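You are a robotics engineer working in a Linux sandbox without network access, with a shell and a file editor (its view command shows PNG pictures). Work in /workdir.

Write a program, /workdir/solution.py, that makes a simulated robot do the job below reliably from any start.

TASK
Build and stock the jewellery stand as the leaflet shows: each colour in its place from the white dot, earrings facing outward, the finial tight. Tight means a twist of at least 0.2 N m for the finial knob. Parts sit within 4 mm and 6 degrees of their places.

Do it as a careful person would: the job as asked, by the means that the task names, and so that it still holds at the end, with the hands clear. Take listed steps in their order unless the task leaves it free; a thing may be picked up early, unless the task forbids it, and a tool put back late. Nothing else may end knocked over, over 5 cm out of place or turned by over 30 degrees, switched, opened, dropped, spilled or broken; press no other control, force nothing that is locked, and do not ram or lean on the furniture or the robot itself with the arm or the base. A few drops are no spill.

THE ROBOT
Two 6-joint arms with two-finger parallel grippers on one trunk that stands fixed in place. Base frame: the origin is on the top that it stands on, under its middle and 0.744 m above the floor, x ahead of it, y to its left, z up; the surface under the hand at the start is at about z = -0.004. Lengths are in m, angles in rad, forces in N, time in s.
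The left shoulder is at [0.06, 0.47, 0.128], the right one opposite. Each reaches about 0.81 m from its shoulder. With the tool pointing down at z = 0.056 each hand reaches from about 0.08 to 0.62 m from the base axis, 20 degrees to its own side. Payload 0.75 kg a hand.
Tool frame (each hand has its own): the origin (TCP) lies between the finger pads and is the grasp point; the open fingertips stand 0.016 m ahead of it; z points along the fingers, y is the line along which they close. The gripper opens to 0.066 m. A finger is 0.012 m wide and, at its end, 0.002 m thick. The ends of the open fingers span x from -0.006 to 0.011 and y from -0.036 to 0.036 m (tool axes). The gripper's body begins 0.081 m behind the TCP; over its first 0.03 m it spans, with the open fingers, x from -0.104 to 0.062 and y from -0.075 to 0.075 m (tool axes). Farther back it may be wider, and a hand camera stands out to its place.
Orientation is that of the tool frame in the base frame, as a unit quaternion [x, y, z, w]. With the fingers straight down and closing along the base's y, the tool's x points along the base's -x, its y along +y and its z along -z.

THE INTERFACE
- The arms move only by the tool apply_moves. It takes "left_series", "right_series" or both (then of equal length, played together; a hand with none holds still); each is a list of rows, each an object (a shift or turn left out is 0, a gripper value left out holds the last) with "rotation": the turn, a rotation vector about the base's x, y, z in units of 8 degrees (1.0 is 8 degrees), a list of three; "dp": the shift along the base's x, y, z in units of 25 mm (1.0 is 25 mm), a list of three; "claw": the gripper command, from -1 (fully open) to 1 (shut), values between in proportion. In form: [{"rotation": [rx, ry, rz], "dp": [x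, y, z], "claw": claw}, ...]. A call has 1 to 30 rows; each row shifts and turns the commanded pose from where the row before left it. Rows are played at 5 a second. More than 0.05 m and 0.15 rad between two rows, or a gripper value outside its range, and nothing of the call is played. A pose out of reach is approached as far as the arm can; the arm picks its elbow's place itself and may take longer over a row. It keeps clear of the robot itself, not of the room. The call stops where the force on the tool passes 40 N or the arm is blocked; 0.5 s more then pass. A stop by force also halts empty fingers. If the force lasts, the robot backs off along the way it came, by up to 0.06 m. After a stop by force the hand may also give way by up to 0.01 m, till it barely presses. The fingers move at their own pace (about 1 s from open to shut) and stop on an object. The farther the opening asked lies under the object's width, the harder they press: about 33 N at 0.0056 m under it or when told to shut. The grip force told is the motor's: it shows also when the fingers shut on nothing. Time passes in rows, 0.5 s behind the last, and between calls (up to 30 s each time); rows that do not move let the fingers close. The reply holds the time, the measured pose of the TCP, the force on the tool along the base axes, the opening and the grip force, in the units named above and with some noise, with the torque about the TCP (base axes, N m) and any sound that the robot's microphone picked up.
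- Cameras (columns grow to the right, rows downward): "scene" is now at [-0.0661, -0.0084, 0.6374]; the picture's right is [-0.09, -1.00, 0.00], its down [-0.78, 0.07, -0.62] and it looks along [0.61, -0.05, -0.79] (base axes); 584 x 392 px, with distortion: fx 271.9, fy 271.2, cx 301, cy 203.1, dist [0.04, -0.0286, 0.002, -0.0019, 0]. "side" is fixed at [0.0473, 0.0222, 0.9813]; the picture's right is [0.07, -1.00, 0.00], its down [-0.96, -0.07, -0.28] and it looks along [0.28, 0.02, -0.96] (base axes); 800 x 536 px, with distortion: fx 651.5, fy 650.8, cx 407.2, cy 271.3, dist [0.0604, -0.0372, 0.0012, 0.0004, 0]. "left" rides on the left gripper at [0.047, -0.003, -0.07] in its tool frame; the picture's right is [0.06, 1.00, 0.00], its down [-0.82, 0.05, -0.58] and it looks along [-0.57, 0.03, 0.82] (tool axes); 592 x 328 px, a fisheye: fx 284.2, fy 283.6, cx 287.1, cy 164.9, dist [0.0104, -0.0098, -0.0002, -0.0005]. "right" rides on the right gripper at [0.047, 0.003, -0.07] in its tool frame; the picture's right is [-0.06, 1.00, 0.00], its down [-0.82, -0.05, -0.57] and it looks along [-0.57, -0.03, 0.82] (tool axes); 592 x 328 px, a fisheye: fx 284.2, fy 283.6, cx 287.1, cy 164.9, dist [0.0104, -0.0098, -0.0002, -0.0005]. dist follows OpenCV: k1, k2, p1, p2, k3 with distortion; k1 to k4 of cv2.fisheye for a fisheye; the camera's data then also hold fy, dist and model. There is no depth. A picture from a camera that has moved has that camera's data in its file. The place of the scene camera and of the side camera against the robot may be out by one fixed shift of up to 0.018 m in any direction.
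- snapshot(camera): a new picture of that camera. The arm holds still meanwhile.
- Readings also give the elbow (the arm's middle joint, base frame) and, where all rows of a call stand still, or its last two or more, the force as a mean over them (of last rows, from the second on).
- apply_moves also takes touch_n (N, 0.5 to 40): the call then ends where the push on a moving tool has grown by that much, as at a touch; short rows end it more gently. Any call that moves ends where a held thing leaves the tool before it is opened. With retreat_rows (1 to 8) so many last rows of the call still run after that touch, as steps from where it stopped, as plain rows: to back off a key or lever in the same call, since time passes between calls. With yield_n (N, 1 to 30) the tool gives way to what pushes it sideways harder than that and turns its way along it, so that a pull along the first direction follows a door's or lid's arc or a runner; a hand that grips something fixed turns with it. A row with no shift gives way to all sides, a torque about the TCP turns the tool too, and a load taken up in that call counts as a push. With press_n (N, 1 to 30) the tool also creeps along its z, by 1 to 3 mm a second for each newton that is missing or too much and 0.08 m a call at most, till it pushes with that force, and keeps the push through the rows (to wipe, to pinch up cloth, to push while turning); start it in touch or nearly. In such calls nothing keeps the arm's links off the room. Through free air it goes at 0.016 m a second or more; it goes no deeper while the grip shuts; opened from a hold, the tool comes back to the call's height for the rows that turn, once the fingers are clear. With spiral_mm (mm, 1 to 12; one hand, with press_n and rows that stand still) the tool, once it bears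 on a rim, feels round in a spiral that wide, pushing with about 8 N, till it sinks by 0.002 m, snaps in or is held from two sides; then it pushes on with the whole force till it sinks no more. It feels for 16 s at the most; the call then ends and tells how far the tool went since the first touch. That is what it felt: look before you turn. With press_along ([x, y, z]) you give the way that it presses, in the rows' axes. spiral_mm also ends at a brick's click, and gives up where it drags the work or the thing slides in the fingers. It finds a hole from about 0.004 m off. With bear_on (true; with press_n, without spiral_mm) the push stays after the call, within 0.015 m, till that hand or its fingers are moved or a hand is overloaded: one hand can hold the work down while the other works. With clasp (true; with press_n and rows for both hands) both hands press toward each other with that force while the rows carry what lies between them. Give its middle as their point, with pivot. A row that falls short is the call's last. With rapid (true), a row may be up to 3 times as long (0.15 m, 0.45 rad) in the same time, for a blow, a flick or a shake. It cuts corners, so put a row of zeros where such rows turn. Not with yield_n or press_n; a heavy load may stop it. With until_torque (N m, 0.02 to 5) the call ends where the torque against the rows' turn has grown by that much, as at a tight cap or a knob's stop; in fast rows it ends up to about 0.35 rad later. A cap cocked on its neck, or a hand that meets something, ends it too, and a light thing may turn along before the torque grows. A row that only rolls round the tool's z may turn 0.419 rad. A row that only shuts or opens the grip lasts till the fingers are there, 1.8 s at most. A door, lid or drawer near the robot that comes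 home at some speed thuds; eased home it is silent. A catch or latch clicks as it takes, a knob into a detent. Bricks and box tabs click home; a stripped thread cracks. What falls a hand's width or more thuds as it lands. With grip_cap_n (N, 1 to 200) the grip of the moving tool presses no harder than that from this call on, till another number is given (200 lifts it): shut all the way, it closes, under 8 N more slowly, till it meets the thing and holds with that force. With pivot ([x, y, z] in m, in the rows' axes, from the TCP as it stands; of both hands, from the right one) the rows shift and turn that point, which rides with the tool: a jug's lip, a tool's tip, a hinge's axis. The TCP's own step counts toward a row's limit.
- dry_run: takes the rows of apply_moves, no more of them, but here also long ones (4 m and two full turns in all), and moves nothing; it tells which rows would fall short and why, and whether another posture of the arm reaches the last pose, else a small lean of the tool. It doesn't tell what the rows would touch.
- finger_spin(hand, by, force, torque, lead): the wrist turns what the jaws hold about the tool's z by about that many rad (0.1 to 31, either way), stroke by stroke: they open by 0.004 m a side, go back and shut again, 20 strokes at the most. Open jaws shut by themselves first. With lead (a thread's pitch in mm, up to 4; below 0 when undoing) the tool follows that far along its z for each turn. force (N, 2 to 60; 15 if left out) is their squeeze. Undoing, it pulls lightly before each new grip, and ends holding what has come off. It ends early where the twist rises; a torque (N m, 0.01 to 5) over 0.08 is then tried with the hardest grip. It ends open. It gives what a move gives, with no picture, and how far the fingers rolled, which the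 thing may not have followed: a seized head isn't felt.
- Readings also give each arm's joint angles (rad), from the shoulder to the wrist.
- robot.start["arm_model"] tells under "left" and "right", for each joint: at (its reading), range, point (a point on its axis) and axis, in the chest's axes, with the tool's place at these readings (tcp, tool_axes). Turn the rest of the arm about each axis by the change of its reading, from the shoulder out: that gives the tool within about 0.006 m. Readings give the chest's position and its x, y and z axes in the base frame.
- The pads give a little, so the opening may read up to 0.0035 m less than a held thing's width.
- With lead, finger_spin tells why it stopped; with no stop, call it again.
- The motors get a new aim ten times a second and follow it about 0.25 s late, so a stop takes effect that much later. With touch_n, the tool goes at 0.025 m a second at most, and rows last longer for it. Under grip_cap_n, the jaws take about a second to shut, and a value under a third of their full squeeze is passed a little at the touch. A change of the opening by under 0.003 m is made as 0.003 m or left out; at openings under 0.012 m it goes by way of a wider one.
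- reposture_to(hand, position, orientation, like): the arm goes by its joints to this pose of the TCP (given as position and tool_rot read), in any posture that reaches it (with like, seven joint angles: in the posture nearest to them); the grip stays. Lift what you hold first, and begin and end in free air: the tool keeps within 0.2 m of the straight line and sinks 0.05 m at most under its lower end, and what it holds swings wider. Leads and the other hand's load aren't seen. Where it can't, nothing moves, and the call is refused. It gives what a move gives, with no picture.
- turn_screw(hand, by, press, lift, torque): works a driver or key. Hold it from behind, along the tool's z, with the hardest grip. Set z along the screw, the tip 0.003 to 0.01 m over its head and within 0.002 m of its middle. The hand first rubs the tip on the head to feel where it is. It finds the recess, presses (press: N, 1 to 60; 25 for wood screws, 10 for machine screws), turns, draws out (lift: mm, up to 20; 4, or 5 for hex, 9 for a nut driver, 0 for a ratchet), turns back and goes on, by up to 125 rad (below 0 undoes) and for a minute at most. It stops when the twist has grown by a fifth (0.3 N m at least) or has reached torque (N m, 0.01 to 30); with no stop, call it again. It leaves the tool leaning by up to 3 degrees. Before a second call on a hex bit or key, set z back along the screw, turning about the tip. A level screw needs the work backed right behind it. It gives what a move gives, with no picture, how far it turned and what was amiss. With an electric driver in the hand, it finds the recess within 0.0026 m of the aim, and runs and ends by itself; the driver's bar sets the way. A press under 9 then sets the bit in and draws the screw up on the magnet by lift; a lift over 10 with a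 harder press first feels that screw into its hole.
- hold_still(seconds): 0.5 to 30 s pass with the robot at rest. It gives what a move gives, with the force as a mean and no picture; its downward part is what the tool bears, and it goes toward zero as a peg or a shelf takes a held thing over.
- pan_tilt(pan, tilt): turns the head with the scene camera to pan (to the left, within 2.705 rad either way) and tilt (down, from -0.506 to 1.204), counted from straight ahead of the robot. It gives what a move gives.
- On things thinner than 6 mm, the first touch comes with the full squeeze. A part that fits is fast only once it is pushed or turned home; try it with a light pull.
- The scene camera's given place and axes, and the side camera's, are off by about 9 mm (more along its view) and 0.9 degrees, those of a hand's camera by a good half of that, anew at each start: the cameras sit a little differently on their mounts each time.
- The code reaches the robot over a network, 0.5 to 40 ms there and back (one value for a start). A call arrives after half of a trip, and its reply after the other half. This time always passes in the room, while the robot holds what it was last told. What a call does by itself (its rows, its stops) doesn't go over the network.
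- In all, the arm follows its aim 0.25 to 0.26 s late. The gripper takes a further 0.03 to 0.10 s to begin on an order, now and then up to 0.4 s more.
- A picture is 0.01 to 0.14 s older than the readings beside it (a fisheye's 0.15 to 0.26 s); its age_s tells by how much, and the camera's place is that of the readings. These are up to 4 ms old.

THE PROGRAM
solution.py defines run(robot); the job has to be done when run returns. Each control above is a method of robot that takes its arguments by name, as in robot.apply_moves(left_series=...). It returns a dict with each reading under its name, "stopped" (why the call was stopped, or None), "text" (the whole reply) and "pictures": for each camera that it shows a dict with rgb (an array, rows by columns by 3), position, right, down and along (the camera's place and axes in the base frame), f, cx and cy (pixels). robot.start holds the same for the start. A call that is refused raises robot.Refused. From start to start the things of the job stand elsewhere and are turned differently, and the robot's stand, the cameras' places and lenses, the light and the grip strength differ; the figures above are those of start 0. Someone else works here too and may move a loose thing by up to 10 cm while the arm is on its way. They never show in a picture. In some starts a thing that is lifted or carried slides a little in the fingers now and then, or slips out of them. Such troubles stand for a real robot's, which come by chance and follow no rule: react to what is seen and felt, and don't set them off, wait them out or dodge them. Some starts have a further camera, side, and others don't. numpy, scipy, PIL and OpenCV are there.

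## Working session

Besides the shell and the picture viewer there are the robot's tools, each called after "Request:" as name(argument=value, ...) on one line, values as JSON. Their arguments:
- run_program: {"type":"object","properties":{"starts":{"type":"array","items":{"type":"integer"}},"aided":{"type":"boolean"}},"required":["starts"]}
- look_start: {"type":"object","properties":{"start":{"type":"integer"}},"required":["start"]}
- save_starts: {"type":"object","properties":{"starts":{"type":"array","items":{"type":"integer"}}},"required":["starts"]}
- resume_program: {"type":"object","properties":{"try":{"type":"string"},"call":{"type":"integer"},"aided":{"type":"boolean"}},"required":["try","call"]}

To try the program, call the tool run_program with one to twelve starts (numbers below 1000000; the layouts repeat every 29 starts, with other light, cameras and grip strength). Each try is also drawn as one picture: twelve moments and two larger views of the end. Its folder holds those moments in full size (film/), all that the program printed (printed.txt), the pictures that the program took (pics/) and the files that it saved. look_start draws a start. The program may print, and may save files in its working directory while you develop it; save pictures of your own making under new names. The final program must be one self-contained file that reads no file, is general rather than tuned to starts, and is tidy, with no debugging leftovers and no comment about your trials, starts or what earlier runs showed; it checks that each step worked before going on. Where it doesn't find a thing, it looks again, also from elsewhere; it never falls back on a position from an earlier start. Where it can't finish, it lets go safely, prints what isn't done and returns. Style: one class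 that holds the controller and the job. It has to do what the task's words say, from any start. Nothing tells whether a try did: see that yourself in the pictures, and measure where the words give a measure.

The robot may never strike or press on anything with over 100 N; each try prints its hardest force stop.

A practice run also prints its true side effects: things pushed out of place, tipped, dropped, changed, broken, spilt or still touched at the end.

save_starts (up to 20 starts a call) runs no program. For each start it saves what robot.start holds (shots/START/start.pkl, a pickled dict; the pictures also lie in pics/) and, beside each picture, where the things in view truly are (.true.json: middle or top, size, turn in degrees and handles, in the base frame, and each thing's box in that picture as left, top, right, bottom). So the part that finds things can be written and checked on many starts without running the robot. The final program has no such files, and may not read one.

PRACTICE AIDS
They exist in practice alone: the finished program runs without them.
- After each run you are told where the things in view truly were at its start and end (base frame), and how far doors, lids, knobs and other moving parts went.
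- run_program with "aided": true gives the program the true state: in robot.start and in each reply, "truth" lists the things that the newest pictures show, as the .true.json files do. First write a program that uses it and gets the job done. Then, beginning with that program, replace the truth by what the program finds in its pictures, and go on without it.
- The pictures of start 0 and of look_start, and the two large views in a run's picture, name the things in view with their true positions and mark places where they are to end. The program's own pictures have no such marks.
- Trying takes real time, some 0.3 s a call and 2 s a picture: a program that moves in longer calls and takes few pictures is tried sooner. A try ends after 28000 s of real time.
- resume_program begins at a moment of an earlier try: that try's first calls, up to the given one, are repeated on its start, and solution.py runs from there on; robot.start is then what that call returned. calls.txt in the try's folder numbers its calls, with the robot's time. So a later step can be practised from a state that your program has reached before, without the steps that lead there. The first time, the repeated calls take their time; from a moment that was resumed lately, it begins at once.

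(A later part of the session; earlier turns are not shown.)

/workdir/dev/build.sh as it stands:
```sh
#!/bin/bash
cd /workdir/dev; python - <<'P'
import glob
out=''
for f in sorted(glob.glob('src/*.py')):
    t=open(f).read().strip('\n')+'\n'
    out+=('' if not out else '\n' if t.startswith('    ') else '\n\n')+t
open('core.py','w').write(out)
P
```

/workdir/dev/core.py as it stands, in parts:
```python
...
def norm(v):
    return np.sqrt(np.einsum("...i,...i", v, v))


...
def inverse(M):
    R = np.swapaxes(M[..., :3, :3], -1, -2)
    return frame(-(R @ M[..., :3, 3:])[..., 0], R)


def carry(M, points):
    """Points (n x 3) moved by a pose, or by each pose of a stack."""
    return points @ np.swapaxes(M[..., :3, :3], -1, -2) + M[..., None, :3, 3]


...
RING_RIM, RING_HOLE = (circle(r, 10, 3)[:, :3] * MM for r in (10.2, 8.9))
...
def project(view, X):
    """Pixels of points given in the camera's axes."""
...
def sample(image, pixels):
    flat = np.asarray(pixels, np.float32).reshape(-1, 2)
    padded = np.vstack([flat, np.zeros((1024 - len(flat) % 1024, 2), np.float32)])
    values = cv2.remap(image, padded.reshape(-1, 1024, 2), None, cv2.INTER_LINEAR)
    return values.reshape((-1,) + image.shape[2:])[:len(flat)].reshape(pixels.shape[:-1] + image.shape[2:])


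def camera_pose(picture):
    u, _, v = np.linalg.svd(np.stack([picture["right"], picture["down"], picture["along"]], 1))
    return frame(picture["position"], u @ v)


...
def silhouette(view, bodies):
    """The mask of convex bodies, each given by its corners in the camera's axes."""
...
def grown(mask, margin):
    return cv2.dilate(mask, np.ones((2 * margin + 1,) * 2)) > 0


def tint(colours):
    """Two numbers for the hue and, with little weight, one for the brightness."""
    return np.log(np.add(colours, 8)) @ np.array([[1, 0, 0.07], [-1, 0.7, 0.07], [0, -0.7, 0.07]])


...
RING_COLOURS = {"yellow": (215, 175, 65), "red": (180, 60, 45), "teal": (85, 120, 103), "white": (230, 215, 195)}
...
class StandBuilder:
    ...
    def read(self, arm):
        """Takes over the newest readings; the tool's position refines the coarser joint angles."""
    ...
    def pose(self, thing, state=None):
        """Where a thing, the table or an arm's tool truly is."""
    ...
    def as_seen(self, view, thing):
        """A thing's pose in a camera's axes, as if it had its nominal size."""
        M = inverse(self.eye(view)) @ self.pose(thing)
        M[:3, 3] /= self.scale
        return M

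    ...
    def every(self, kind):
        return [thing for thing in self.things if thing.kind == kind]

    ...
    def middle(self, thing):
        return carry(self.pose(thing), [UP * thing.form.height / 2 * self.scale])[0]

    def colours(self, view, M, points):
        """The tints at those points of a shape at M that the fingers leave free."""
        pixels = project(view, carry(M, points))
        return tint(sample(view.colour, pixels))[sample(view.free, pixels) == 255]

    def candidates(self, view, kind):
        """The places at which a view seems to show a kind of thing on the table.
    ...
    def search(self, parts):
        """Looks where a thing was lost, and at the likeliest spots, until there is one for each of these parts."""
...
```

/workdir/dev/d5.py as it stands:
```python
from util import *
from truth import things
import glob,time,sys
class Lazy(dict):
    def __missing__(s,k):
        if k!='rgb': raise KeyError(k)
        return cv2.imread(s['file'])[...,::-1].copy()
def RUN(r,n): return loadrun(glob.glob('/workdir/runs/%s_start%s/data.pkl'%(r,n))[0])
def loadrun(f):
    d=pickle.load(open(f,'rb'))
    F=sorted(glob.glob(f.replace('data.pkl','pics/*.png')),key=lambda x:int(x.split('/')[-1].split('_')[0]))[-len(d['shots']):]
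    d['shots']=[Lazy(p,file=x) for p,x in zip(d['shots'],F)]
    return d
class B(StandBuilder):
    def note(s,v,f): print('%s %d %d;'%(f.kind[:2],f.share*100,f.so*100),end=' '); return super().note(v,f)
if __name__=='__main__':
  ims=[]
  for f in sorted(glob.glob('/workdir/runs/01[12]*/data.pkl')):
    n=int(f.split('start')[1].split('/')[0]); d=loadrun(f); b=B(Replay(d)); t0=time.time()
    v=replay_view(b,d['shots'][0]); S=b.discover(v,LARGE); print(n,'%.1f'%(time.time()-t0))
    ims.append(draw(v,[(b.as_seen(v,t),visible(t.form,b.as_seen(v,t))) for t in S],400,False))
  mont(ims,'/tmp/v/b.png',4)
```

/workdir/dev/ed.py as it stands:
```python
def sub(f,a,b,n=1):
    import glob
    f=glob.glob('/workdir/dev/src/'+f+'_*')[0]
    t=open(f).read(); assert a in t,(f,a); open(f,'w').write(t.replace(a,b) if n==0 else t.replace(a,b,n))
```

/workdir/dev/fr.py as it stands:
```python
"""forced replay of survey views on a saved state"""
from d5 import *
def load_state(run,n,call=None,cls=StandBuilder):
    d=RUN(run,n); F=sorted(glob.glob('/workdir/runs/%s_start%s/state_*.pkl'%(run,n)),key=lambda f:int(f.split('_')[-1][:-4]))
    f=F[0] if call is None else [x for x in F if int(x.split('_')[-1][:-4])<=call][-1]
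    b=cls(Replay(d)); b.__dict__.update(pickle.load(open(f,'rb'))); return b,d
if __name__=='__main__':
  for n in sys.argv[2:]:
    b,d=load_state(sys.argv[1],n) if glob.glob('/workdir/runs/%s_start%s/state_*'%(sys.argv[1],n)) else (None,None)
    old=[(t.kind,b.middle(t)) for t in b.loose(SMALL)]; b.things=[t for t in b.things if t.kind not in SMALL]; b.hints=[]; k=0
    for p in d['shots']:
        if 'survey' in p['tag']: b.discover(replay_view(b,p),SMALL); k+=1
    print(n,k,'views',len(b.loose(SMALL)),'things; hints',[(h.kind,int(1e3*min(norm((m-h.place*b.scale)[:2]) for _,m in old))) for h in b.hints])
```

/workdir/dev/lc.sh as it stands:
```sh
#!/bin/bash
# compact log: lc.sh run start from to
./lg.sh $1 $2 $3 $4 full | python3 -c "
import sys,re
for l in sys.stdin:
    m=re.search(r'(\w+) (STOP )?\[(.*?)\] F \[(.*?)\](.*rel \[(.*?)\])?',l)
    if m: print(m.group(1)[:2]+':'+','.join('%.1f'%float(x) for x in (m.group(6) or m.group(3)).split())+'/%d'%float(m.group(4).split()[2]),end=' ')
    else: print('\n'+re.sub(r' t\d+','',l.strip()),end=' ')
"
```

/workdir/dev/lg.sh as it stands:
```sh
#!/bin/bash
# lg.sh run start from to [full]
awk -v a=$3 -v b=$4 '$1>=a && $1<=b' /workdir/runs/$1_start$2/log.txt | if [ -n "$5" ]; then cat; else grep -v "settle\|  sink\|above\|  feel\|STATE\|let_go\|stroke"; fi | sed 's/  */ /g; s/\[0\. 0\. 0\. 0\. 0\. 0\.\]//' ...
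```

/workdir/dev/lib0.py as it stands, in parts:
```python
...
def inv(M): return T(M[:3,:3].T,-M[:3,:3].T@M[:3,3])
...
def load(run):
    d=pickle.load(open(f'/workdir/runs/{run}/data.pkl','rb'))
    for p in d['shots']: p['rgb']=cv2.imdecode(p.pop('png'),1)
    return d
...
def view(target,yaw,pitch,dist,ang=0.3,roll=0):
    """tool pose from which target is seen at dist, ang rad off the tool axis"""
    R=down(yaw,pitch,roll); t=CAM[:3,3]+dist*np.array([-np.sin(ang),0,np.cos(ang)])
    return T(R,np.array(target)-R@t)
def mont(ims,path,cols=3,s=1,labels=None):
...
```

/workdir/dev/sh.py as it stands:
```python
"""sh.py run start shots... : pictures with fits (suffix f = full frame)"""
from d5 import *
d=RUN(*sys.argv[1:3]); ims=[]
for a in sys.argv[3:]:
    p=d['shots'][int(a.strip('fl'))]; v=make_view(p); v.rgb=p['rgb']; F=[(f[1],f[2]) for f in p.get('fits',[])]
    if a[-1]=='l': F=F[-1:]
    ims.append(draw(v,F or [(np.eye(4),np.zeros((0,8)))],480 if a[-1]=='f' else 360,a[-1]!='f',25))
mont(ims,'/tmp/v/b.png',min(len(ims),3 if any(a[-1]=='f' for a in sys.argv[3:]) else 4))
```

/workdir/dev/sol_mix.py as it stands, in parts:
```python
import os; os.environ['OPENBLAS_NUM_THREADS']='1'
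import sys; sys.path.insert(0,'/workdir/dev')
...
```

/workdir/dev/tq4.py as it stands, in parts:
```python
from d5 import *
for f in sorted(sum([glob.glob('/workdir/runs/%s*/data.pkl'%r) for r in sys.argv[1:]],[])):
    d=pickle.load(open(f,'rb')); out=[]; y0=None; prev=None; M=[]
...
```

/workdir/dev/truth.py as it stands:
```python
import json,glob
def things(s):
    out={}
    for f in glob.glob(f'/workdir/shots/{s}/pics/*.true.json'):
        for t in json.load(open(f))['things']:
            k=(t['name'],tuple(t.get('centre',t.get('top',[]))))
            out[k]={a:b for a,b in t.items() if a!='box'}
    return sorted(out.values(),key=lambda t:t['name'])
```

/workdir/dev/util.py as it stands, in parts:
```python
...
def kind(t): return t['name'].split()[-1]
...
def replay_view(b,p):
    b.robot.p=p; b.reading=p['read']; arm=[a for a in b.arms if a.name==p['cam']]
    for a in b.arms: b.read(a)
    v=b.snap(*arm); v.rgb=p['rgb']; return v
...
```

View /tmp/v/b.png

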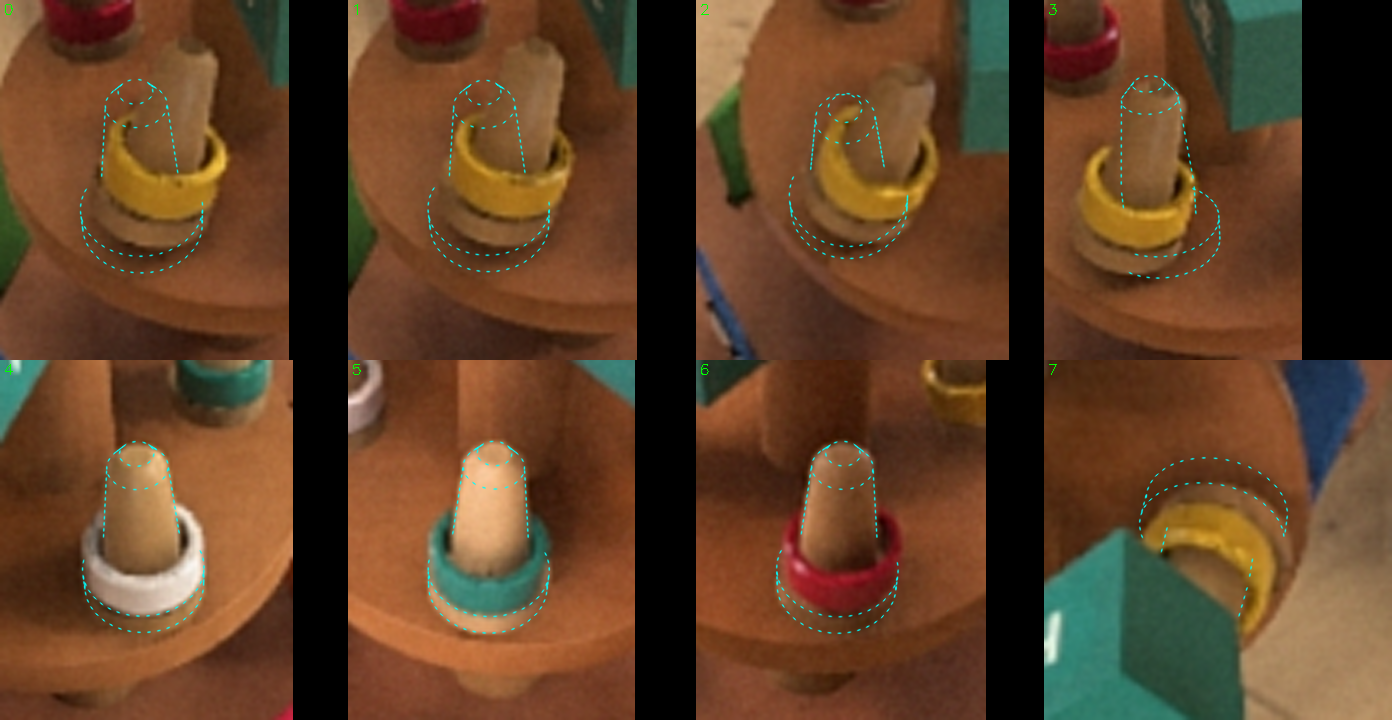

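```bash
cd /workdir/dev; cat > tl.py <<'E'
"""tilted things on the stand over time"""
from d5 import *
for f in sorted(sum([glob.glob('/workdir/runs/%s*/data.pkl'%r) for r in sys.argv[1:]],[])):
    d=pickle.load(open(f,'rb')); last={}; out=[]
    for i,p in enumerate(d['shots']):
        T=p['truth'] or []; tier=[t for t in T if 'tier' in t['name'] and t['centre'][2]>.1]
        for t in T:
            if tier and ('cone' in t['name'] or 'resin' in t['name']) and norm(np.subtract(t['centre'],tier[0]['centre']))<.055 and t.get('tilt',0)%180>3 and t.get('tilt',0)<170:
                k=(kind(t),t['tilt'])
                if k not in last: last[k]=1; out.append((i,p['call'],p['tag'].split('/')[-3:-1],k,t['centre']))
    if out: print(f.split('/')[3],out[:8])
E
python3 tl.py 039 041 045; grep "PICK\|STATE" ../runs/045_start1014/log.txt | sed -n 18,48p | cut -c1-60 | tr '\n' ';'
```

```text
039_start60 [(129, 612, ['bring', 'insert'], ('cone', 103), [0.295, -0.025, 0.117])]
045_start1014 [(207, 775, ['feel', 'has_caught'], ('cone', 16), [0.157, 0.01, 0.144]), (207, 775, ['feel', 'has_caught'], ('ring', 16), [0.157, 0.011, 0.14])]
045_start1036 [(162, 571, ['insert', 'feel'], ('ring', 4), [0.237, 0.043, 0.164])]
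045_start1044 [(100, 390, ['insert', 'feel'], ('cone', 4), [0.307, 0.115, 0.14])]
402 t778 STATE tier;404 t782 PICK tier None left tilt -10 w26 h50;434 t832 STATE cone;437 t842 PICK cone None right tilt 50 w15 h29;461 t883 STATE cone;464 t892 PICK cone None left tilt 50 w15 h29;491 t937 STATE cone;493 t943 PICK cone None left tilt -10 w15 h29;520 t984 STATE cone;523 t993 PICK cone None right tilt -0 w15 h29;545 t1028 STATE yellow ring;547 t1033 PICK ring yellow right tilt -0 w23 h8;572 t1075 STATE red ring;574 t1082 PICK ring red right tilt 10 w23 h8;599 t1122 STATE teal ring;602 t1134 PICK ring teal left tilt -0 w23 h8;628 t1176 STATE white ring;631 t1185 PICK ring white right tilt -0 w23 h8;658 t1227 STATE sign;660 t1230 PICK sign None left tilt 40 w22 h16;685 t1275 STATE finial;688 t1284 PICK finial None right tilt 10 w27 h21;751 t1377 STATE finial;831 t1554 STATE cone;850 t1618 PICK cone None left tilt -30 w15 h29;861 t1642 STATE cone;921 t1820 STATE tighten;
```

```bash
cd /workdir/dev; python3 - <<'E'
from d5 import *
d=RUN('045',1014)
for i in list(range(189,211)):
    p=d['shots'][i]; T=p['truth']
    print(i,p['call'],p['cam'],p['tag'].split('/')[-2],[(kind(t)[:2],[round(1e3*x) for x in t['centre']],t.get('tilt'),int(t['yaw'])) for t in T if kind(t) in('cone',) and t['centre'][0]<.16 and t['centre'][1]<.04 or kind(t) in ('post','tier')])
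E
./lc.sh 045 1014 703 792 | grep -v "^[0-9]* see [a-z]* [0-9./]* len[0-9]* sur[0-9.]* \(BAD\|\[.*\]\) *#[0-9]* *$" | cut -c1-520
```

```text
189 696 right pick [('po', [184, 36, 103], 0, 85), ('ti', [185, 36, 137], 0, -95), ('co', [151, 7, 133], 0, 2)]
190 701 right feel [('po', [184, 36, 103], 0, 85), ('ti', [185, 36, 137], 0, -95), ('co', [151, 7, 133], 0, 2)]
191 704 right feel [('po', [184, 36, 103], 0, 85), ('ti', [185, 36, 137], 0, -95), ('co', [151, 7, 133], 0, 2)]
192 709 right has_caught [('po', [184, 36, 103], 0, 85), ('ti', [185, 36, 137], 0, -95), ('co', [151, 8, 133], 0, 2)]
193 712 right feel [('po', [184, 36, 103], 0, 85), ('ti', [185, 36, 137], 0, -95), ('co', [151, 8, 133], 0, 2)]
194 720 right has_caught [('po', [184, 36, 103], 0, 85), ('ti', [185, 36, 137], 0, -95), ('co', [151, 8, 133], 0, 2)]
195 723 right feel [('po', [184, 36, 103], 0, 85), ('ti', [185, 36, 137], 0, -95), ('co', [151, 8, 133], 0, 2)]
196 729 right has_caught [('po', [184, 36, 103], 0, 85), ('ti', [185, 36, 137], 0, -95), ('co', [151, 8, 133], 0, 2)]
197 732 right feel [('po', [184, 36, 103], 0, 85), ('ti', [185, 36, 137], 0, -95), ('co', [151, 8, 133], 0, 2)]
198 738 right has_caught [('po', [184, 36, 103], 0, 85), ('ti', [185, 36, 137], 0, -95), ('co', [151, 8, 133], 0, 2)]
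199 741 right feel [('po', [184, 36, 103], 0, 85), ('ti', [185, 36, 137], 0, -95), ('co', [151, 8, 133], 0, 2)]
200 747 right has_caught [('po', [184, 36, 103], 0, 85), ('ti', [185, 36, 137], 0, -95), ('co', [151, 8, 133], 0, 2)]
201 753 left look_at [('po', [184, 36, 103], 0, 85), ('ti', [185, 36, 137], 0, -95), ('co', [151, 8, 133], 0, 2)]
202 756 right examine [('po', [184, 36, 103], 0, 85), ('ti', [185, 36, 137], 0, -95), ('co', [151, 8, 133], 0, 2)]
203 759 left look_at [('po', [184, 36, 103], 0, 85), ('ti', [185, 36, 137], 0, -95), ('co', [151, 8, 133], 0, 2)]
204 761 left look_at [('po', [184, 36, 103], 0, 85), ('ti', [185, 36, 137], 0, -95), ('co', [151, 8, 133], 0, 2)]
205 764 right feel [('po', [184, 36, 103], 0, 85), ('ti', [185, 36, 137], 0, -95), ('co', [151, 8, 133], 0, 2)]
206 767 right feel [('po', [184, 36, 103], 0, 85), ('ti', [185, 36, 137], 0, -95), ('co', [151, 8, 133], 0, 2)]
207 775 right has_caught [('po', [185, 36, 111], 0, 85), ('ti', [185, 36, 144], 0, -96), ('co', [157, 10, 144], 16, 5)]
208 780 right insert [('po', [184, 36, 103], 0, 85), ('ti', [184, 36, 137], 0, -96), ('co', [156, 10, 137], 16, 5)]
209 784 left look_at [('po', [184, 36, 103], 0, 85), ('ti', [184, 36, 137], 0, -96), ('co', [156, 10, 137], 16, 5)]
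210 786 left look_at [('po', [184, 36, 103], 0, 85), ('ti', [184, 36, 137], 0, -96), ('co', [156, 10, 137], 16, 5)]
fe:-0.2,-0.1,23.5/3 fe:0.3,0.4,9.5/2 
705 see ring 0.75 len73 sur0.1 [ 0. 0. -0. 0. -0. 0.] #191 se:-0.6,0.3,5.8/2 si:-0.5,-0.1,5.8/5 si:-0.2,1.6,5.7/10 se:-0.3,1.7,11.0/-5 ha:-0.3,1.1,6.5/2 fe:-0.3,1.2,7.0/-4 
713 see ring 0.80 len90 sur0.3 [ 0. -0. 0. 0. 0. -0.] #193 se:-0.2,-0.6,11.7/-5 si:-0.6,-1.1,6.3/2 si:-0.4,-1.1,5.0/5 si:-0.5,0.0,5.3/7 si:-0.9,-0.4,5.2/10 se:-1.1,-1.2,12.4/-5 se:-0.6,-0.4,9.9/2 ha:-0.8,-0.7,5.2/2 fe:-0.8,-1.6,11.6/-5 
724 see ring 0.83 len80 sur0.6 [ 0. 0.1 -0. 0. -0. 0.1] #195 se:-0.3,-0.1,10.4/-5 si:-0.7,-0.5,5.2/3 si:-0.6,-0.1,5.3/6 si:-0.4,1.8,5.5/10 se:-0.6,1.2,12.4/-5 ha:-0.1,1.6,5.6/4 fe:-0.4,1.9,11.7/-5 
733 see ring 0.79 len110 sur0.7 [ 0.1 0.1 0. -0. 0. 0.1] #197 se:0.1,-0.8,9.5/-5 si:-0.2,-1.1,4.8/4 si:-0.2,0.0,5.2/6 si:0.0,1.0,5.0/10 se:-0.3,0.7,11.3/-4 ha:0.1,1.2,5.4/4 fe:0.1,0.7,10.9/-5 
742 see ring 0.81 len93 sur0.2 [-0. -0. 0. 0. 0. -0.] #199 se:0.3,1.1,9.4/-5 si:0.0,1.3,5.7/3 si:0.0,1.5,5.7/4 si:0.2,2.1,5.8/5 se:-0.1,2.3,12.7/-4 ha:-0.6,2.5,5.9/4 fe:-0.8,1.9,11.6/-4 ab:-1.4,1.1,29.8/-5 
751 TROUBLE finial it does not go in 
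751 STATE finial 
754 HANDOVER 
760 see finial 0.55/0.64 len204 sur0.8 MOVED [ 4.1 -0.3 1.2 -0.2 -4.5 -0.1] #203 
760 ear -0.38 
760 ear -0.39 
764 INSERT 0.0048 
765 see ring 0.70 len211 sur1.3 [ 0.1 0.3 -0.1 -0.1 -0.1 0.2] #205 fe:-0.0,-0.9,31.2/-6 fe:0.5,0.8,9.8/3 
768 see ring 0.60 len228 sur0.3 [-0. 0. 0.1 -0.1 -0.1 0. ] #206 se:0.5,0.2,5.3/3 se:0.4,-0.0,5.9/3 si:0.2,-0.5,4.3/5 si:0.8,0.8,4.2/13 si:0.7,0.2,4.2/8 se:0.7,-0.5,11.6/-7 se:0.8,-0.0,11.6/-7 ha:0.5,0.2,4.3/4 le:0.5,0.2,4.4/-1 
779 fingers 39.6 0.0 ab:0.2,-0.1,4.7/-5 
```

```bash
cd /workdir/dev; python3 - <<'E'
import glob,re
for f in sorted(sum([glob.glob('/workdir/runs/%s*/log.txt'%r) for r in ('033','035','036','037','038','039','041','045')],[])):
    L=open(f).read().split('\n'); on=False; out=[]; h=None
    for l in L:
        if 'INSERT' in l: on='0.0048' in l
        if not on: continue
        m=re.search(r'sink .*rel \[(.*?)\]',l)
        if m: h=float(m.group(1).split()[2])
        if 'see finial' in l and 'MOVED' in l: out.append('M'+','.join('%.0f'%float(x) for x in re.search(r'\[(.*?)\]',l).group(1).split()[0:5:2]))
        if 'has_caught' in l: out.append('pull@%.1f'%h); h=None
        if 'let_go' in l: out.append('go' if h is None else 'go@%.1f'%h); on=False
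    if out: print(f.split('/')[3][9:],' '.join(out),end=' | ')
E
python3 sh.py 045 1014 190 203 204 205 189
```

```text
107 go@1.9 | 110 pull@3.6 go | 114 pull@2.9 go | 115 M-3,3,11 pull@10.1 pull@6.8 go | 30 pull@2.6 go | 32 pull@2.8 go | 61 M0,2,0 pull@3.6 go | 92 pull@4.2 go | 60 go@2.0 | 92 M1,-1,-1 pull@4.7 go | 97 pull@3.7 go | 117 go@1.1 | 118 M0,-3,-0 go@2.1 | 119 pull@2.9 go | 120 pull@2.4 go | 121 pull@4.6 go | 125 go@1.9 | 126 pull@3.5 go | 136 go@1.7 | 30 M-2,-1,4 pull@6.2 go@1.4 | 122 pull@3.5 go | 123 go@1.9 | 124 pull@3.3 go | 127 go@2.2 | 128 pull@3.1 go | 130 M-2,-1,5 pull@5.4 M2,2,-3 pull@2.2 go | 131 pull@2.4 go | 132 go@2.1 | 147 go@1.8 | 1004 go@1.6 | 1005 pull@3.6 go | 1009 M-1,-3,2 pull@4.1 go | 1011 pull@3.2 pull@3.1 go | 1012 pull@2.4 go | 1013 pull@3.6 go | 1014 M-4,-1,9 pull@5.7 pull@5.2 pull@5.5 pull@5.0 pull@5.8 M4,1,-4 pull@4.2 go | 1021 pull@3.0 go | 1036 M4,-2,-8 pull@5.6 pull@5.8 pull@5.4 M-0,-2,0 pull@6.1 pull@5.7 M0,2,-0 pull@2.2 go | 1044 pull@2.7 go | 111 pull@2.8 go | 
```

```bash
cd /workdir/dev; python3 - <<'E'
from fr import *
C=sorted(int(f.split('_')[-1][:-4]) for f in glob.glob('/workdir/runs/045_start129/state_*'))
for c in (C[1],C[-1]):
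    b,d=load_state('045',129,c)
    print(c,[(t.colour,b.middle(t)[:2].round(2).tolist(),round(float(t.evidence),1)) for t in b.things if t.kind=='ring'])
P=np.array([.629,-.317,-.005])+[.004,.004,0]; ims=[]
for i,p in enumerate(d['shots']):
    if 'survey' in p['tag'] and norm(np.array(p['position'])-P)<.33:
        v=replay_view(b,p); px=project(v,carry(inverse(b.eye(v)),[P]))
        if sample(v.free,px)[0]==255 and len(ims)<10:
            F=[f for f in b.candidates(v,'ring') if norm(f.pose[:2,3]*b.scale-P[:2])<.02]
            for f in F[:1]:
                M=b.as_seen(v,b.table)@f.pose; print(i,'share %.2f ev %.1f'%(f.share,f.evidence),f.colour,np.median(b.colours(v,M,RING_RIM),0),np.percentile(b.colours(v,M,RING_RIM)[:,1],[75,90]))
            ims.append(cv2.resize(cv2.getRectSubPix(p['rgb'],(50,50),tuple(map(float,px[0]))),(200,200),interpolation=cv2.INTER_CUBIC))
mont(ims,'/tmp/v/b.png',5); print({k:tint(c) for k,c in RING_COLOURS.items()})
E
```

```text
194 [('red', [0.38, -0.1], 10.4), ('teal', [0.31, -0.31], 12.0), ('white', [0.15, -0.3], 15.8), ('white', [0.63, -0.31], 4.9)]
967 [('red', [0.38, -0.1], 14.0), ('teal', [0.31, -0.31], 13.7), ('white', [0.15, -0.3], 16.8), ('white', [0.63, -0.31], 5.2)]
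56 share 0.54 ev 3.1 white [0.01 0.12 1.11] [0.19 0.25]
57 share 0.57 ev 3.5 white [0.02 0.12 1.13] [0.19 0.22]
58 share 0.60 ev 4.1 white [0.02 0.09 1.14] [0.13 0.26]
61 share 0.60 ev 3.2 white [-0.    0.07  1.16] [0.08 0.09]
62 share 0.66 ev 5.1 white [0.01 0.07 1.16] [0.09 0.1 ]
63 share 0.67 ev 5.0 white [0.01 0.06 1.16] [0.08 0.1 ]
{'yellow': array([0.2 , 0.64, 1.04]), 'red': array([1.02, 0.17, 0.94]), 'teal': array([-0.32,  0.1 ,  0.99]), 'white': array([0.07, 0.07, 1.13])}
```

View /tmp/v/b.png

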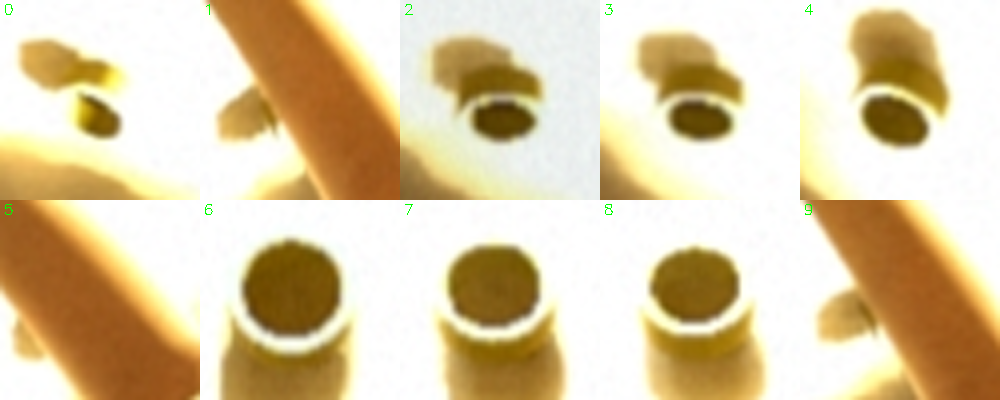

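```bash
cd /workdir/dev; cat > r1.py <<'E'
import os; os.environ['OPENBLAS_NUM_THREADS']='1'
from fr import *
cv2.setNumThreads(1); R=[]
for f in sorted(sum([glob.glob('/workdir/runs/%s*/data.pkl'%r) for r in ('039','041','045')],[]))[int(sys.argv[1])::2]:
    r,n=f.split('/')[3].split('_start'); F=sorted(int(x.split('_')[-1][:-4]) for x in glob.glob(f.replace('data.pkl','state_*')))
    b,d=load_state(r,n,F[1])
    T=[t for t in d['shots'][0]['truth'] if 'resin' in t['name']]
    if len(T)<4: continue
    for i,p in enumerate(d['shots']):
        if 'survey' in p['tag'] and p['call']<F[1]:
            if min(norm(np.subtract(T[k]['centre'],p['position'])) for k in (0,3))>.33: continue
            v=replay_view(b,p); C=sorted(b.candidates(v,'ring'),key=lambda f:-f.evidence)
            for name,t in zip(('white','teal','red','yellow'),T):
                for c in [c for c in C if norm(c.pose[:2,3]*b.scale-t['centre'][:2])<.025 and not c.faint][:1]:
                    M=b.as_seen(v,b.table)@c.pose; body=c.mask&~silhouette(v,[carry(M,RING_HOLE)])
                    R.append((r,n,i,name,c.colour,c.evidence,np.median(b.colours(v,M,RING_RIM),0),tint(v.colour[body>0]),tint(v.colour[c.mask>0]),tint(v.colour[grown(c.mask,5)&~grown(c.mask,2)])))
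pickle.dump(R,open('/tmp/r%s.pkl'%sys.argv[1],'wb'))
E
python3 r1.py 0 & python3 r1.py 1; wait; cat > r2.py <<'E'
from util import *
R=sum([pickle.load(open('/tmp/r%d.pkl'%k,'rb')) for k in (0,1)],[])
print('wrong',[(r[1],r[2],r[3],r[4],round(r[5],1)) for r in R if r[3]!=r[4]])
for nm,fn in (('rim',lambda r:r[6][1]),('body mean',lambda r:r[7][:,1].mean()),('body75',lambda r:np.percentile(r[7][:,1],75)),('body90',lambda r:np.percentile(r[7][:,1],90)),('all75',lambda r:np.percentile(r[8][:,1],75)),('all90',lambda r:np.percentile(r[8][:,1],90))):
    W=sorted((round(float(fn(r)),2),r[1]) for r in R if r[3]=='white'); Y=sorted((round(float(fn(r)),2),r[1]) for r in R if r[3]=='yellow')
    print(nm,len(W),len(Y),'W',W[len(W)//2][0],W[-4:],'Y',Y[:5],Y[len(Y)//2][0])
E
python3 r2.py
```

```text
wrong [('117', 22, 'teal', 'white', np.float64(3.8)), ('30', 21, 'yellow', 'white', np.float64(10.3)), ('1004', 22, 'yellow', 'white', np.float64(7.5)), ('1004', 28, 'yellow', 'white', np.float64(3.4)), ('118', 42, 'teal', 'white', np.float64(5.4)), ('129', 48, 'yellow', 'white', np.float64(4.7)), ('129', 49, 'yellow', 'white', np.float64(6.4)), ('1021', 25, 'red', 'white', np.float64(5.6)), ('1021', 28, 'red', 'white', np.float64(6.9)), ('1021', 30, 'red', 'white', np.float64(3.6)), ('129', 57, 'yellow', 'white', np.float64(3.0)), ('129', 58, 'yellow', 'white', np.float64(3.9)), ('129', 62, 'yellow', 'white', np.float64(4.9)), ('129', 63, 'yellow', 'white', np.float64(4.7))]
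rim 69 98 W 0.06 [(0.13, '1009'), (0.13, '119'), (0.13, '122'), (0.14, '119')] Y [(0.06, '129'), (0.06, '129'), (0.07, '129'), (0.09, '129'), (0.09, '129')] 0.58
body mean 69 98 W 0.13 [(0.18, '119'), (0.2, '131'), (0.22, '1009'), (0.23, '122')] Y [(0.42, '129'), (0.42, '129'), (0.47, '126'), (0.48, '30'), (0.5, '1011')] 0.66
body75 69 98 W 0.17 [(0.25, '131'), (0.28, '1009'), (0.3, '1021'), (0.31, '122')] Y [(0.59, '126'), (0.59, '60'), (0.61, '126'), (0.62, '30'), (0.63, '125')] 0.81
body90 69 98 W 0.22 [(0.33, '1021'), (0.35, '1021'), (0.36, '128'), (0.37, '122')] Y [(0.66, '60'), (0.68, '125'), (0.68, '126'), (0.69, '126'), (0.7, '111')] 0.98
all75 69 98 W 0.17 [(0.28, '1011'), (0.28, '129'), (0.35, '1011'), (0.35, '122')] Y [(0.59, '60'), (0.62, '126'), (0.63, '125'), (0.63, '126'), (0.65, '111')] 0.9
all90 69 98 W 0.23 [(0.38, '129'), (0.41, '125'), (0.46, '129'), (0.53, '122')] Y [(0.7, '125'), (0.71, '111'), (0.73, '126'), (0.73, '126'), (0.73, '60')] 1.07
```

```bash
cd /workdir/dev; cat > r2.py <<'E'
from util import *
R=sum([pickle.load(open('/tmp/r%d.pkl'%k,'rb')) for k in (0,1)],[]); N=list(RING_COLOURS)
def dark(T,p): return T[T[:,2]<=np.percentile(T[:,2],p)]
for nm,fn in (('rim',lambda r:r[6]),('body mean',lambda r:r[7].mean(0)),('body med',lambda r:np.median(r[7],0)),('dark50',lambda r:np.median(dark(r[7],50),0)),('dark50mean',lambda r:dark(r[7],50).mean(0)),('all mean',lambda r:r[8].mean(0)),('alldark',lambda r:dark(r[8],50).mean(0))):
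    X=np.array([fn(r) for r in R]); y=np.array([N.index(r[3]) for r in R]); P=np.array([np.median(X[y==k],0) for k in range(4)])
    D=norm(X[:,None]-P)**2; m=np.array([min((D[i,k]-D[i,y[i]])/norm(P[k]-P[y[i]])**2 for k in range(4) if k!=y[i]) for i in range(len(X))])
    A=np.array([[1, 0, 0.07], [-1, 0.7, 0.07], [0, -0.7, 0.07]])
    print(nm,len(X),[(R[i][1],R[i][3],round(m[i],2).item()) for i in np.argsort(m)[:6]],(np.exp(P@np.linalg.inv(A))-8).round().astype(int).tolist())
E
python3 r2.py
```

```text
rim 326 [('129', 'yellow', -1.05), ('129', 'yellow', -1.02), ('129', 'yellow', -0.99), ('129', 'yellow', -0.94), ('129', 'yellow', -0.91), ('129', 'yellow', -0.8)] [[233, 194, 80], [183, 63, 50], [90, 148, 127], [243, 234, 214]]
body mean 326 [('1021', 'teal', -0.44), ('1021', 'red', -0.3), ('1021', 'red', -0.29), ('1021', 'teal', -0.22), ('1021', 'teal', -0.07), ('1021', 'teal', -0.05)] [[185, 142, 51], [153, 55, 38], [80, 111, 84], [202, 179, 148]]
body med 326 [('129', 'yellow', -1.08), ('129', 'yellow', -0.9), ('129', 'yellow', -0.44), ('1021', 'red', -0.4), ('1021', 'teal', -0.4), ('1021', 'teal', -0.27)] [[192, 145, 56], [159, 54, 38], [81, 115, 89], [198, 176, 147]]
dark50 326 [('1021', 'teal', -0.87), ('1021', 'teal', -0.86), ('1021', 'teal', -0.82), ('1021', 'teal', -0.71), ('1021', 'teal', -0.6), ('1021', 'red', -0.33)] [[157, 111, 30], [126, 34, 23], [52, 81, 61], [172, 143, 111]]
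dark50mean 326 [('1021', 'teal', -0.67), ('1021', 'teal', -0.6), ('1021', 'teal', -0.55), ('1021', 'teal', -0.46), ('1021', 'red', -0.35), ('1021', 'red', -0.3)] [[156, 112, 31], [124, 36, 24], [56, 82, 61], [173, 144, 111]]
all mean 326 [('1021', 'teal', -0.36), ('1021', 'red', -0.26), ('1021', 'red', -0.21), ('1021', 'teal', -0.07), ('1021', 'teal', 0.01), ('1021', 'red', 0.03)] [[164, 124, 42], [137, 50, 33], [70, 94, 71], [171, 148, 120]]
alldark 326 [('1021', 'teal', -0.93), ('1021', 'teal', -0.77), ('1021', 'teal', -0.67), ('1021', 'teal', -0.62), ('1021', 'teal', -0.56), ('1021', 'teal', -0.48)] [[127, 89, 21], [105, 29, 18], [47, 66, 49], [135, 110, 83]]
```

```bash
cd /workdir/dev; cat > r2.py <<'E'
from fr import *
R=sum([pickle.load(open('/tmp/r%d.pkl'%k,'rb')) for k in (0,1)],[]); N=list(RING_COLOURS)
def dark(T,p): return T[T[:,2]<=np.percentile(T[:,2],p)]
for r in R:
    if r[1] in('1021',) and r[3] in('teal','red') or r[3]!=r[4] and r[1]!='129': print(r[1:5],'%.1f'%r[5],'rim',r[6],'body',r[7].mean(0),'dark',dark(r[7],50).mean(0))
for k in N: print(k,np.median([r[6] for r in R if r[3]==k],0),np.median([r[7].mean(0) for r in R if r[3]==k],0),np.median([dark(r[7],50).mean(0) for r in R if r[3]==k],0))
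b,d=load_state('045',1021,200); T=[t for t in d['shots'][0]['truth'] if 'resin' in t['name']]; ims=[]
for r in R:
    if r[1]=='1021' and r[3] in('teal','red','white'):
        p=d['shots'][r[2]]; v=replay_view(b,p); t=[t for t in b.every('ring') if t.colour==r[3]][0]; px=project(v,carry(inverse(b.eye(v)),[b.middle(t)]))
        ims.append(cv2.resize(cv2.getRectSubPix(p['rgb'],(50,50),tuple(map(float,px[0]))),(130,130),interpolation=cv2.INTER_CUBIC))
mont(ims[:16],'/tmp/v/b.png',8)
E
python3 r2.py
```

```text
('117', 22, 'teal', 'white') 3.8 rim [-0.09  0.13  1.02] body [-0.14  0.16  0.94] dark [-0.34  0.17  0.88]
('30', 21, 'yellow', 'white') 10.3 rim [0.03 0.36 1.13] body [0.21 0.48 1.06] dark [0.35 0.59 1.  ]
('1004', 22, 'yellow', 'white') 7.5 rim [0.   0.33 1.12] body [0.09 0.52 1.08] dark [0.17 0.72 1.04]
('1004', 28, 'yellow', 'white') 3.4 rim [0.03 0.35 1.12] body [0.12 0.6  1.08] dark [0.2  0.86 1.03]
('118', 42, 'teal', 'white') 5.4 rim [-0.11  0.04  1.07] body [-0.27  0.09  0.99] dark [-0.5   0.09  0.92]
('1021', 21, 'red', 'red') 6.3 rim [0.87 0.08 1.06] body [0.79 0.28 1.  ] dark [0.95 0.4  0.92]
('1021', 22, 'teal', 'teal') 10.6 rim [-0.54  0.1   1.11] body [-0.26  0.21  1.05] dark [-0.16  0.29  0.98]
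('1021', 22, 'red', 'red') 6.2 rim [0.69 0.14 1.05] body [0.73 0.34 0.97] dark [0.92 0.5  0.87]
('1021', 24, 'teal', 'teal') 5.8 rim [-0.35  0.07  1.13] body [-0.07  0.25  1.03] dark [0.07 0.4  0.93]
('1021', 25, 'red', 'white') 5.6 rim [0.3  0.11 1.15] body [0.44 0.4  1.03] dark [0.6  0.63 0.93]
('1021', 28, 'teal', 'teal') 12.4 rim [-0.58  0.12  1.11] body [-0.26  0.22  1.03] dark [-0.12  0.31  0.94]
('1021', 28, 'red', 'white') 6.9 rim [0.49 0.13 1.08] body [0.57 0.38 0.97] dark [0.74 0.6  0.87]
('1021', 30, 'teal', 'teal') 4.7 rim [-0.36  0.12  1.07] body [-0.04  0.3   0.97] dark [0.12 0.43 0.88]
('1021', 30, 'red', 'white') 3.6 rim [0.25 0.1  1.09] body [0.39 0.35 0.99] dark [0.56 0.54 0.89]
('1021', 37, 'teal', 'teal') 7.2 rim [-0.55  0.11  1.11] body [-0.19  0.23  1.03] dark [-0.02  0.33  0.95]
('1021', 39, 'teal', 'teal') 4.3 rim [-0.17  0.05  1.14] body [0.02 0.26 1.04] dark [0.12 0.43 0.95]
('1021', 51, 'red', 'red') 8.2 rim [0.57 0.12 1.07] body [0.59 0.33 1.  ] dark [0.78 0.52 0.9 ]
('1021', 53, 'teal', 'teal') 3.7 rim [-0.22  0.09  1.12] body [-0.01  0.27  1.  ] dark [0.1  0.39 0.89]
yellow [0.18 0.58 1.07] [0.25 0.65 1.  ] [0.32 0.79 0.95]
red [0.99 0.14 0.95] [0.93 0.22 0.91] [1.11 0.21 0.85]
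teal [-0.47  0.1   1.02] [-0.3   0.18  0.96] [-0.35  0.19  0.9 ]
white [0.04 0.06 1.15] [0.11 0.13 1.09] [0.18 0.17 1.05]Traceback (most recent call last):
  File "/workdir/dev/r2.py", line 10, in <module>
    p=d['shots'][r[2]]; v=replay_view(b,p); t=[t for t in b.every('ring') if t.colour==r[3]][0]; px=project(v,carry(inverse(b.eye(v)),[b.middle(t)]))
                                              ~~~~~~~~~~~~~~~~~~~~~~~~~~~~~~~~~~~~~~~~~~~~~~^^^
IndexError: list index out of range
```

View /tmp/v/b.png

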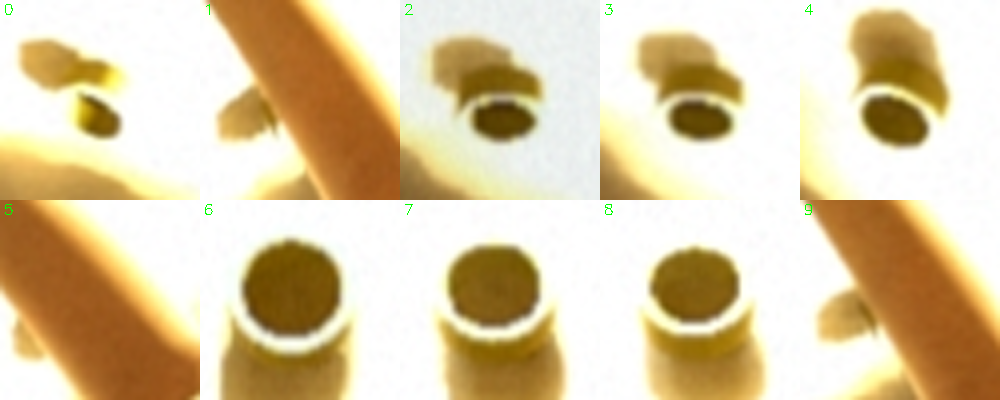

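```bash
cd /workdir/dev; cat > r2.py <<'E'
from util import *
R=sum([pickle.load(open('/tmp/r%d.pkl'%k,'rb')) for k in (0,1)],[]); N=list(RING_COLOURS)
for k in N:
    A=np.array([np.r_[r[6][:2],r[7].mean(0)[:2]] for r in R if r[3]==k])
    F={'min x':np.minimum(A[:,0],A[:,2]),'max x':np.maximum(A[:,0],A[:,2]),'rim x-y':A[:,0]-A[:,1],'body y':A[:,3]}
    print(k,{n:np.percentile(v,[0,5,95,100]).round(2).tolist() for n,v in F.items()})
E
python3 r2.py; grep -n "RING_COLOURS" src/*
```

```text
yellow {'min x': [-0.0, 0.01, 0.31, 0.34], 'max x': [0.08, 0.12, 0.39, 0.41], 'rim x-y': [-0.84, -0.64, -0.1, -0.05], 'body y': [0.42, 0.5, 0.94, 1.02]}
red {'min x': [0.25, 0.6, 1.09, 1.18], 'max x': [0.39, 0.66, 1.3, 1.52], 'rim x-y': [0.15, 0.33, 1.32, 1.75], 'body y': [-0.08, -0.04, 0.59, 0.62]}
teal {'min x': [-0.66, -0.63, -0.24, -0.14], 'max x': [-0.45, -0.4, -0.1, 0.02], 'rim x-y': [-0.78, -0.73, -0.29, -0.15], 'body y': [0.08, 0.1, 0.26, 0.31]}
white {'min x': [-0.03, -0.0, 0.13, 0.19], 'max x': [0.02, 0.04, 0.22, 0.28], 'rim x-y': [-0.09, -0.07, 0.06, 0.1], 'body y': [0.05, 0.08, 0.18, 0.23]}
src/3z_job.py:8:RING_COLOURS = {"yellow": (215, 175, 65), "red": (180, 60, 45), "teal": (85, 120, 103), "white": (230, 215, 195)}
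src/3z_job.py:51:         *(part("ring", colour, "tier", a, 43.9, 17.8, 34) for colour, a in zip(RING_COLOURS, PEGS)),
src/6_find.py:47:                    found.colour = min(RING_COLOURS, key=lambda name: norm(rim - tint(RING_COLOURS[name])))
```

```bash
cd /workdir/dev; python3 - <<'E'
from ed import sub
sub('3z','''RING_COLOURS = {"yellow": (215, 175, 65), "red": (180, 60, 45), "teal": (85, 120, 103), "white": (230, 215, 195)}''','''RING_COLOURS = ("yellow", "red", "teal", "white")''')
sub('6','''                    rim = np.median(self.colours(view, M, RING_RIM), 0)
                    found.colour = min(RING_COLOURS, key=lambda name: norm(rim - tint(RING_COLOURS[name])))
                    body = body & ~silhouette(view, [carry(M, RING_HOLE)])
''','''                    body = body & ~silhouette(view, [carry(M, RING_HOLE)])
                    found.colour = ring_colour(self.colours(view, M, RING_RIM), tint(view.colour[body > 0]))
''')
sub('3','''def standing_out(view, mask):''','''def ring_colour(rim, body):
    """Names a ring's colour from the tints on its rim, which glare makes pale, and on its whole body."""
    (rim_red, rim_yellow, _), (red, yellow, _) = np.median(rim, 0), body.mean(0)
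    if min(rim_red, red) < -0.085:
        return "teal"
    if rim_red + red - rim_yellow > 0.46:
        return "red"
    return "yellow" if yellow > 0.33 else "white"


def standing_out(view, mask):''')
sub('7','''0.0022 if thing.kind == "finial"''','''0.0037 if thing.kind == "finial"''')
E
./build.sh; python3 - <<'E'
from util import *
R=sum([pickle.load(open('/tmp/r%d.pkl'%k,'rb')) for k in (0,1)],[])
print([r[1:5] for r in R if ring_colour(r[6][None],r[7])!=r[3]])
E
./lc.sh 045 1009 455 480 | grep -v "see card\|see base\|see post" | cut -c1-160 | tail -22; grep -n "STATE\|PICK" ../runs/045_start1009/log.txt | sed -n 16,30p | cut -c1-70 | tr '\n' ';'
```

```text
[]
si:0.0,-0.1,14.8/2 si:-0.6,0.5,9.5/1 si:-0.4,0.3,5.3/1 si:-0.8,1.2,1.4/1 si:-0.9,0.9,1.5/0 si:-0.7,0.4,0.8/3 le:-0.5,0.1,0.9/0 
462 fingers 37.4 0.1 ab:-0.2,0.9,4.6/-4 
464 see tier 0.68 len411 sur0.7 [ 0.2 -0.3 0.2 0.2 -0. 0.4] #127 
464 see tier 0.69 len411 sur0.2 [ 0. -0. 0.1 0. 0. 0. ] #127 
464 STATE cone 
467 TROUBLE cone it cannot be found 
467 STATE cone 
473 FORGET cone None [ 0.31 -0.18 0. ] 
473 TROUBLE cone it cannot be found 
473 STATE cone 
475 PICK cone None right tilt 110 w8 h3 
477 see cone 0.67/0.67 len344 sur0.6 [ 0.1 0. -0.3 0.1 0. 0. ] #133 se:0.1,0.8,0.2/2 se:0.8,0.4,0.0/-1 se:0.6,0.5,-0.0/-1 
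335:426 t883 STATE tier;337:430 t894 PICK tier None left tilt -10 w26 h50;395:464 t956 STATE cone;397:467 t965 STATE cone;400:473 t980 STATE cone;401:475 t984 PICK cone None right tilt 110 w8 h3;427:504 t1033 PICK cone None right tilt 60 w15 h29;489:549 t1116 STATE cone;490:551 t1120 PICK cone None right tilt 20 w15 h29;547:579 t1164 STATE cone;548:581 t1168 PICK cone None left tilt -10 w15 h29;609:612 t1223 STATE cone;610:615 t1232 PICK cone None right tilt -10 w15 h29;670:639 t1272 STATE yellow ring;671:641 t1276 PICK ring yellow right tilt 20 w23 h8;
```

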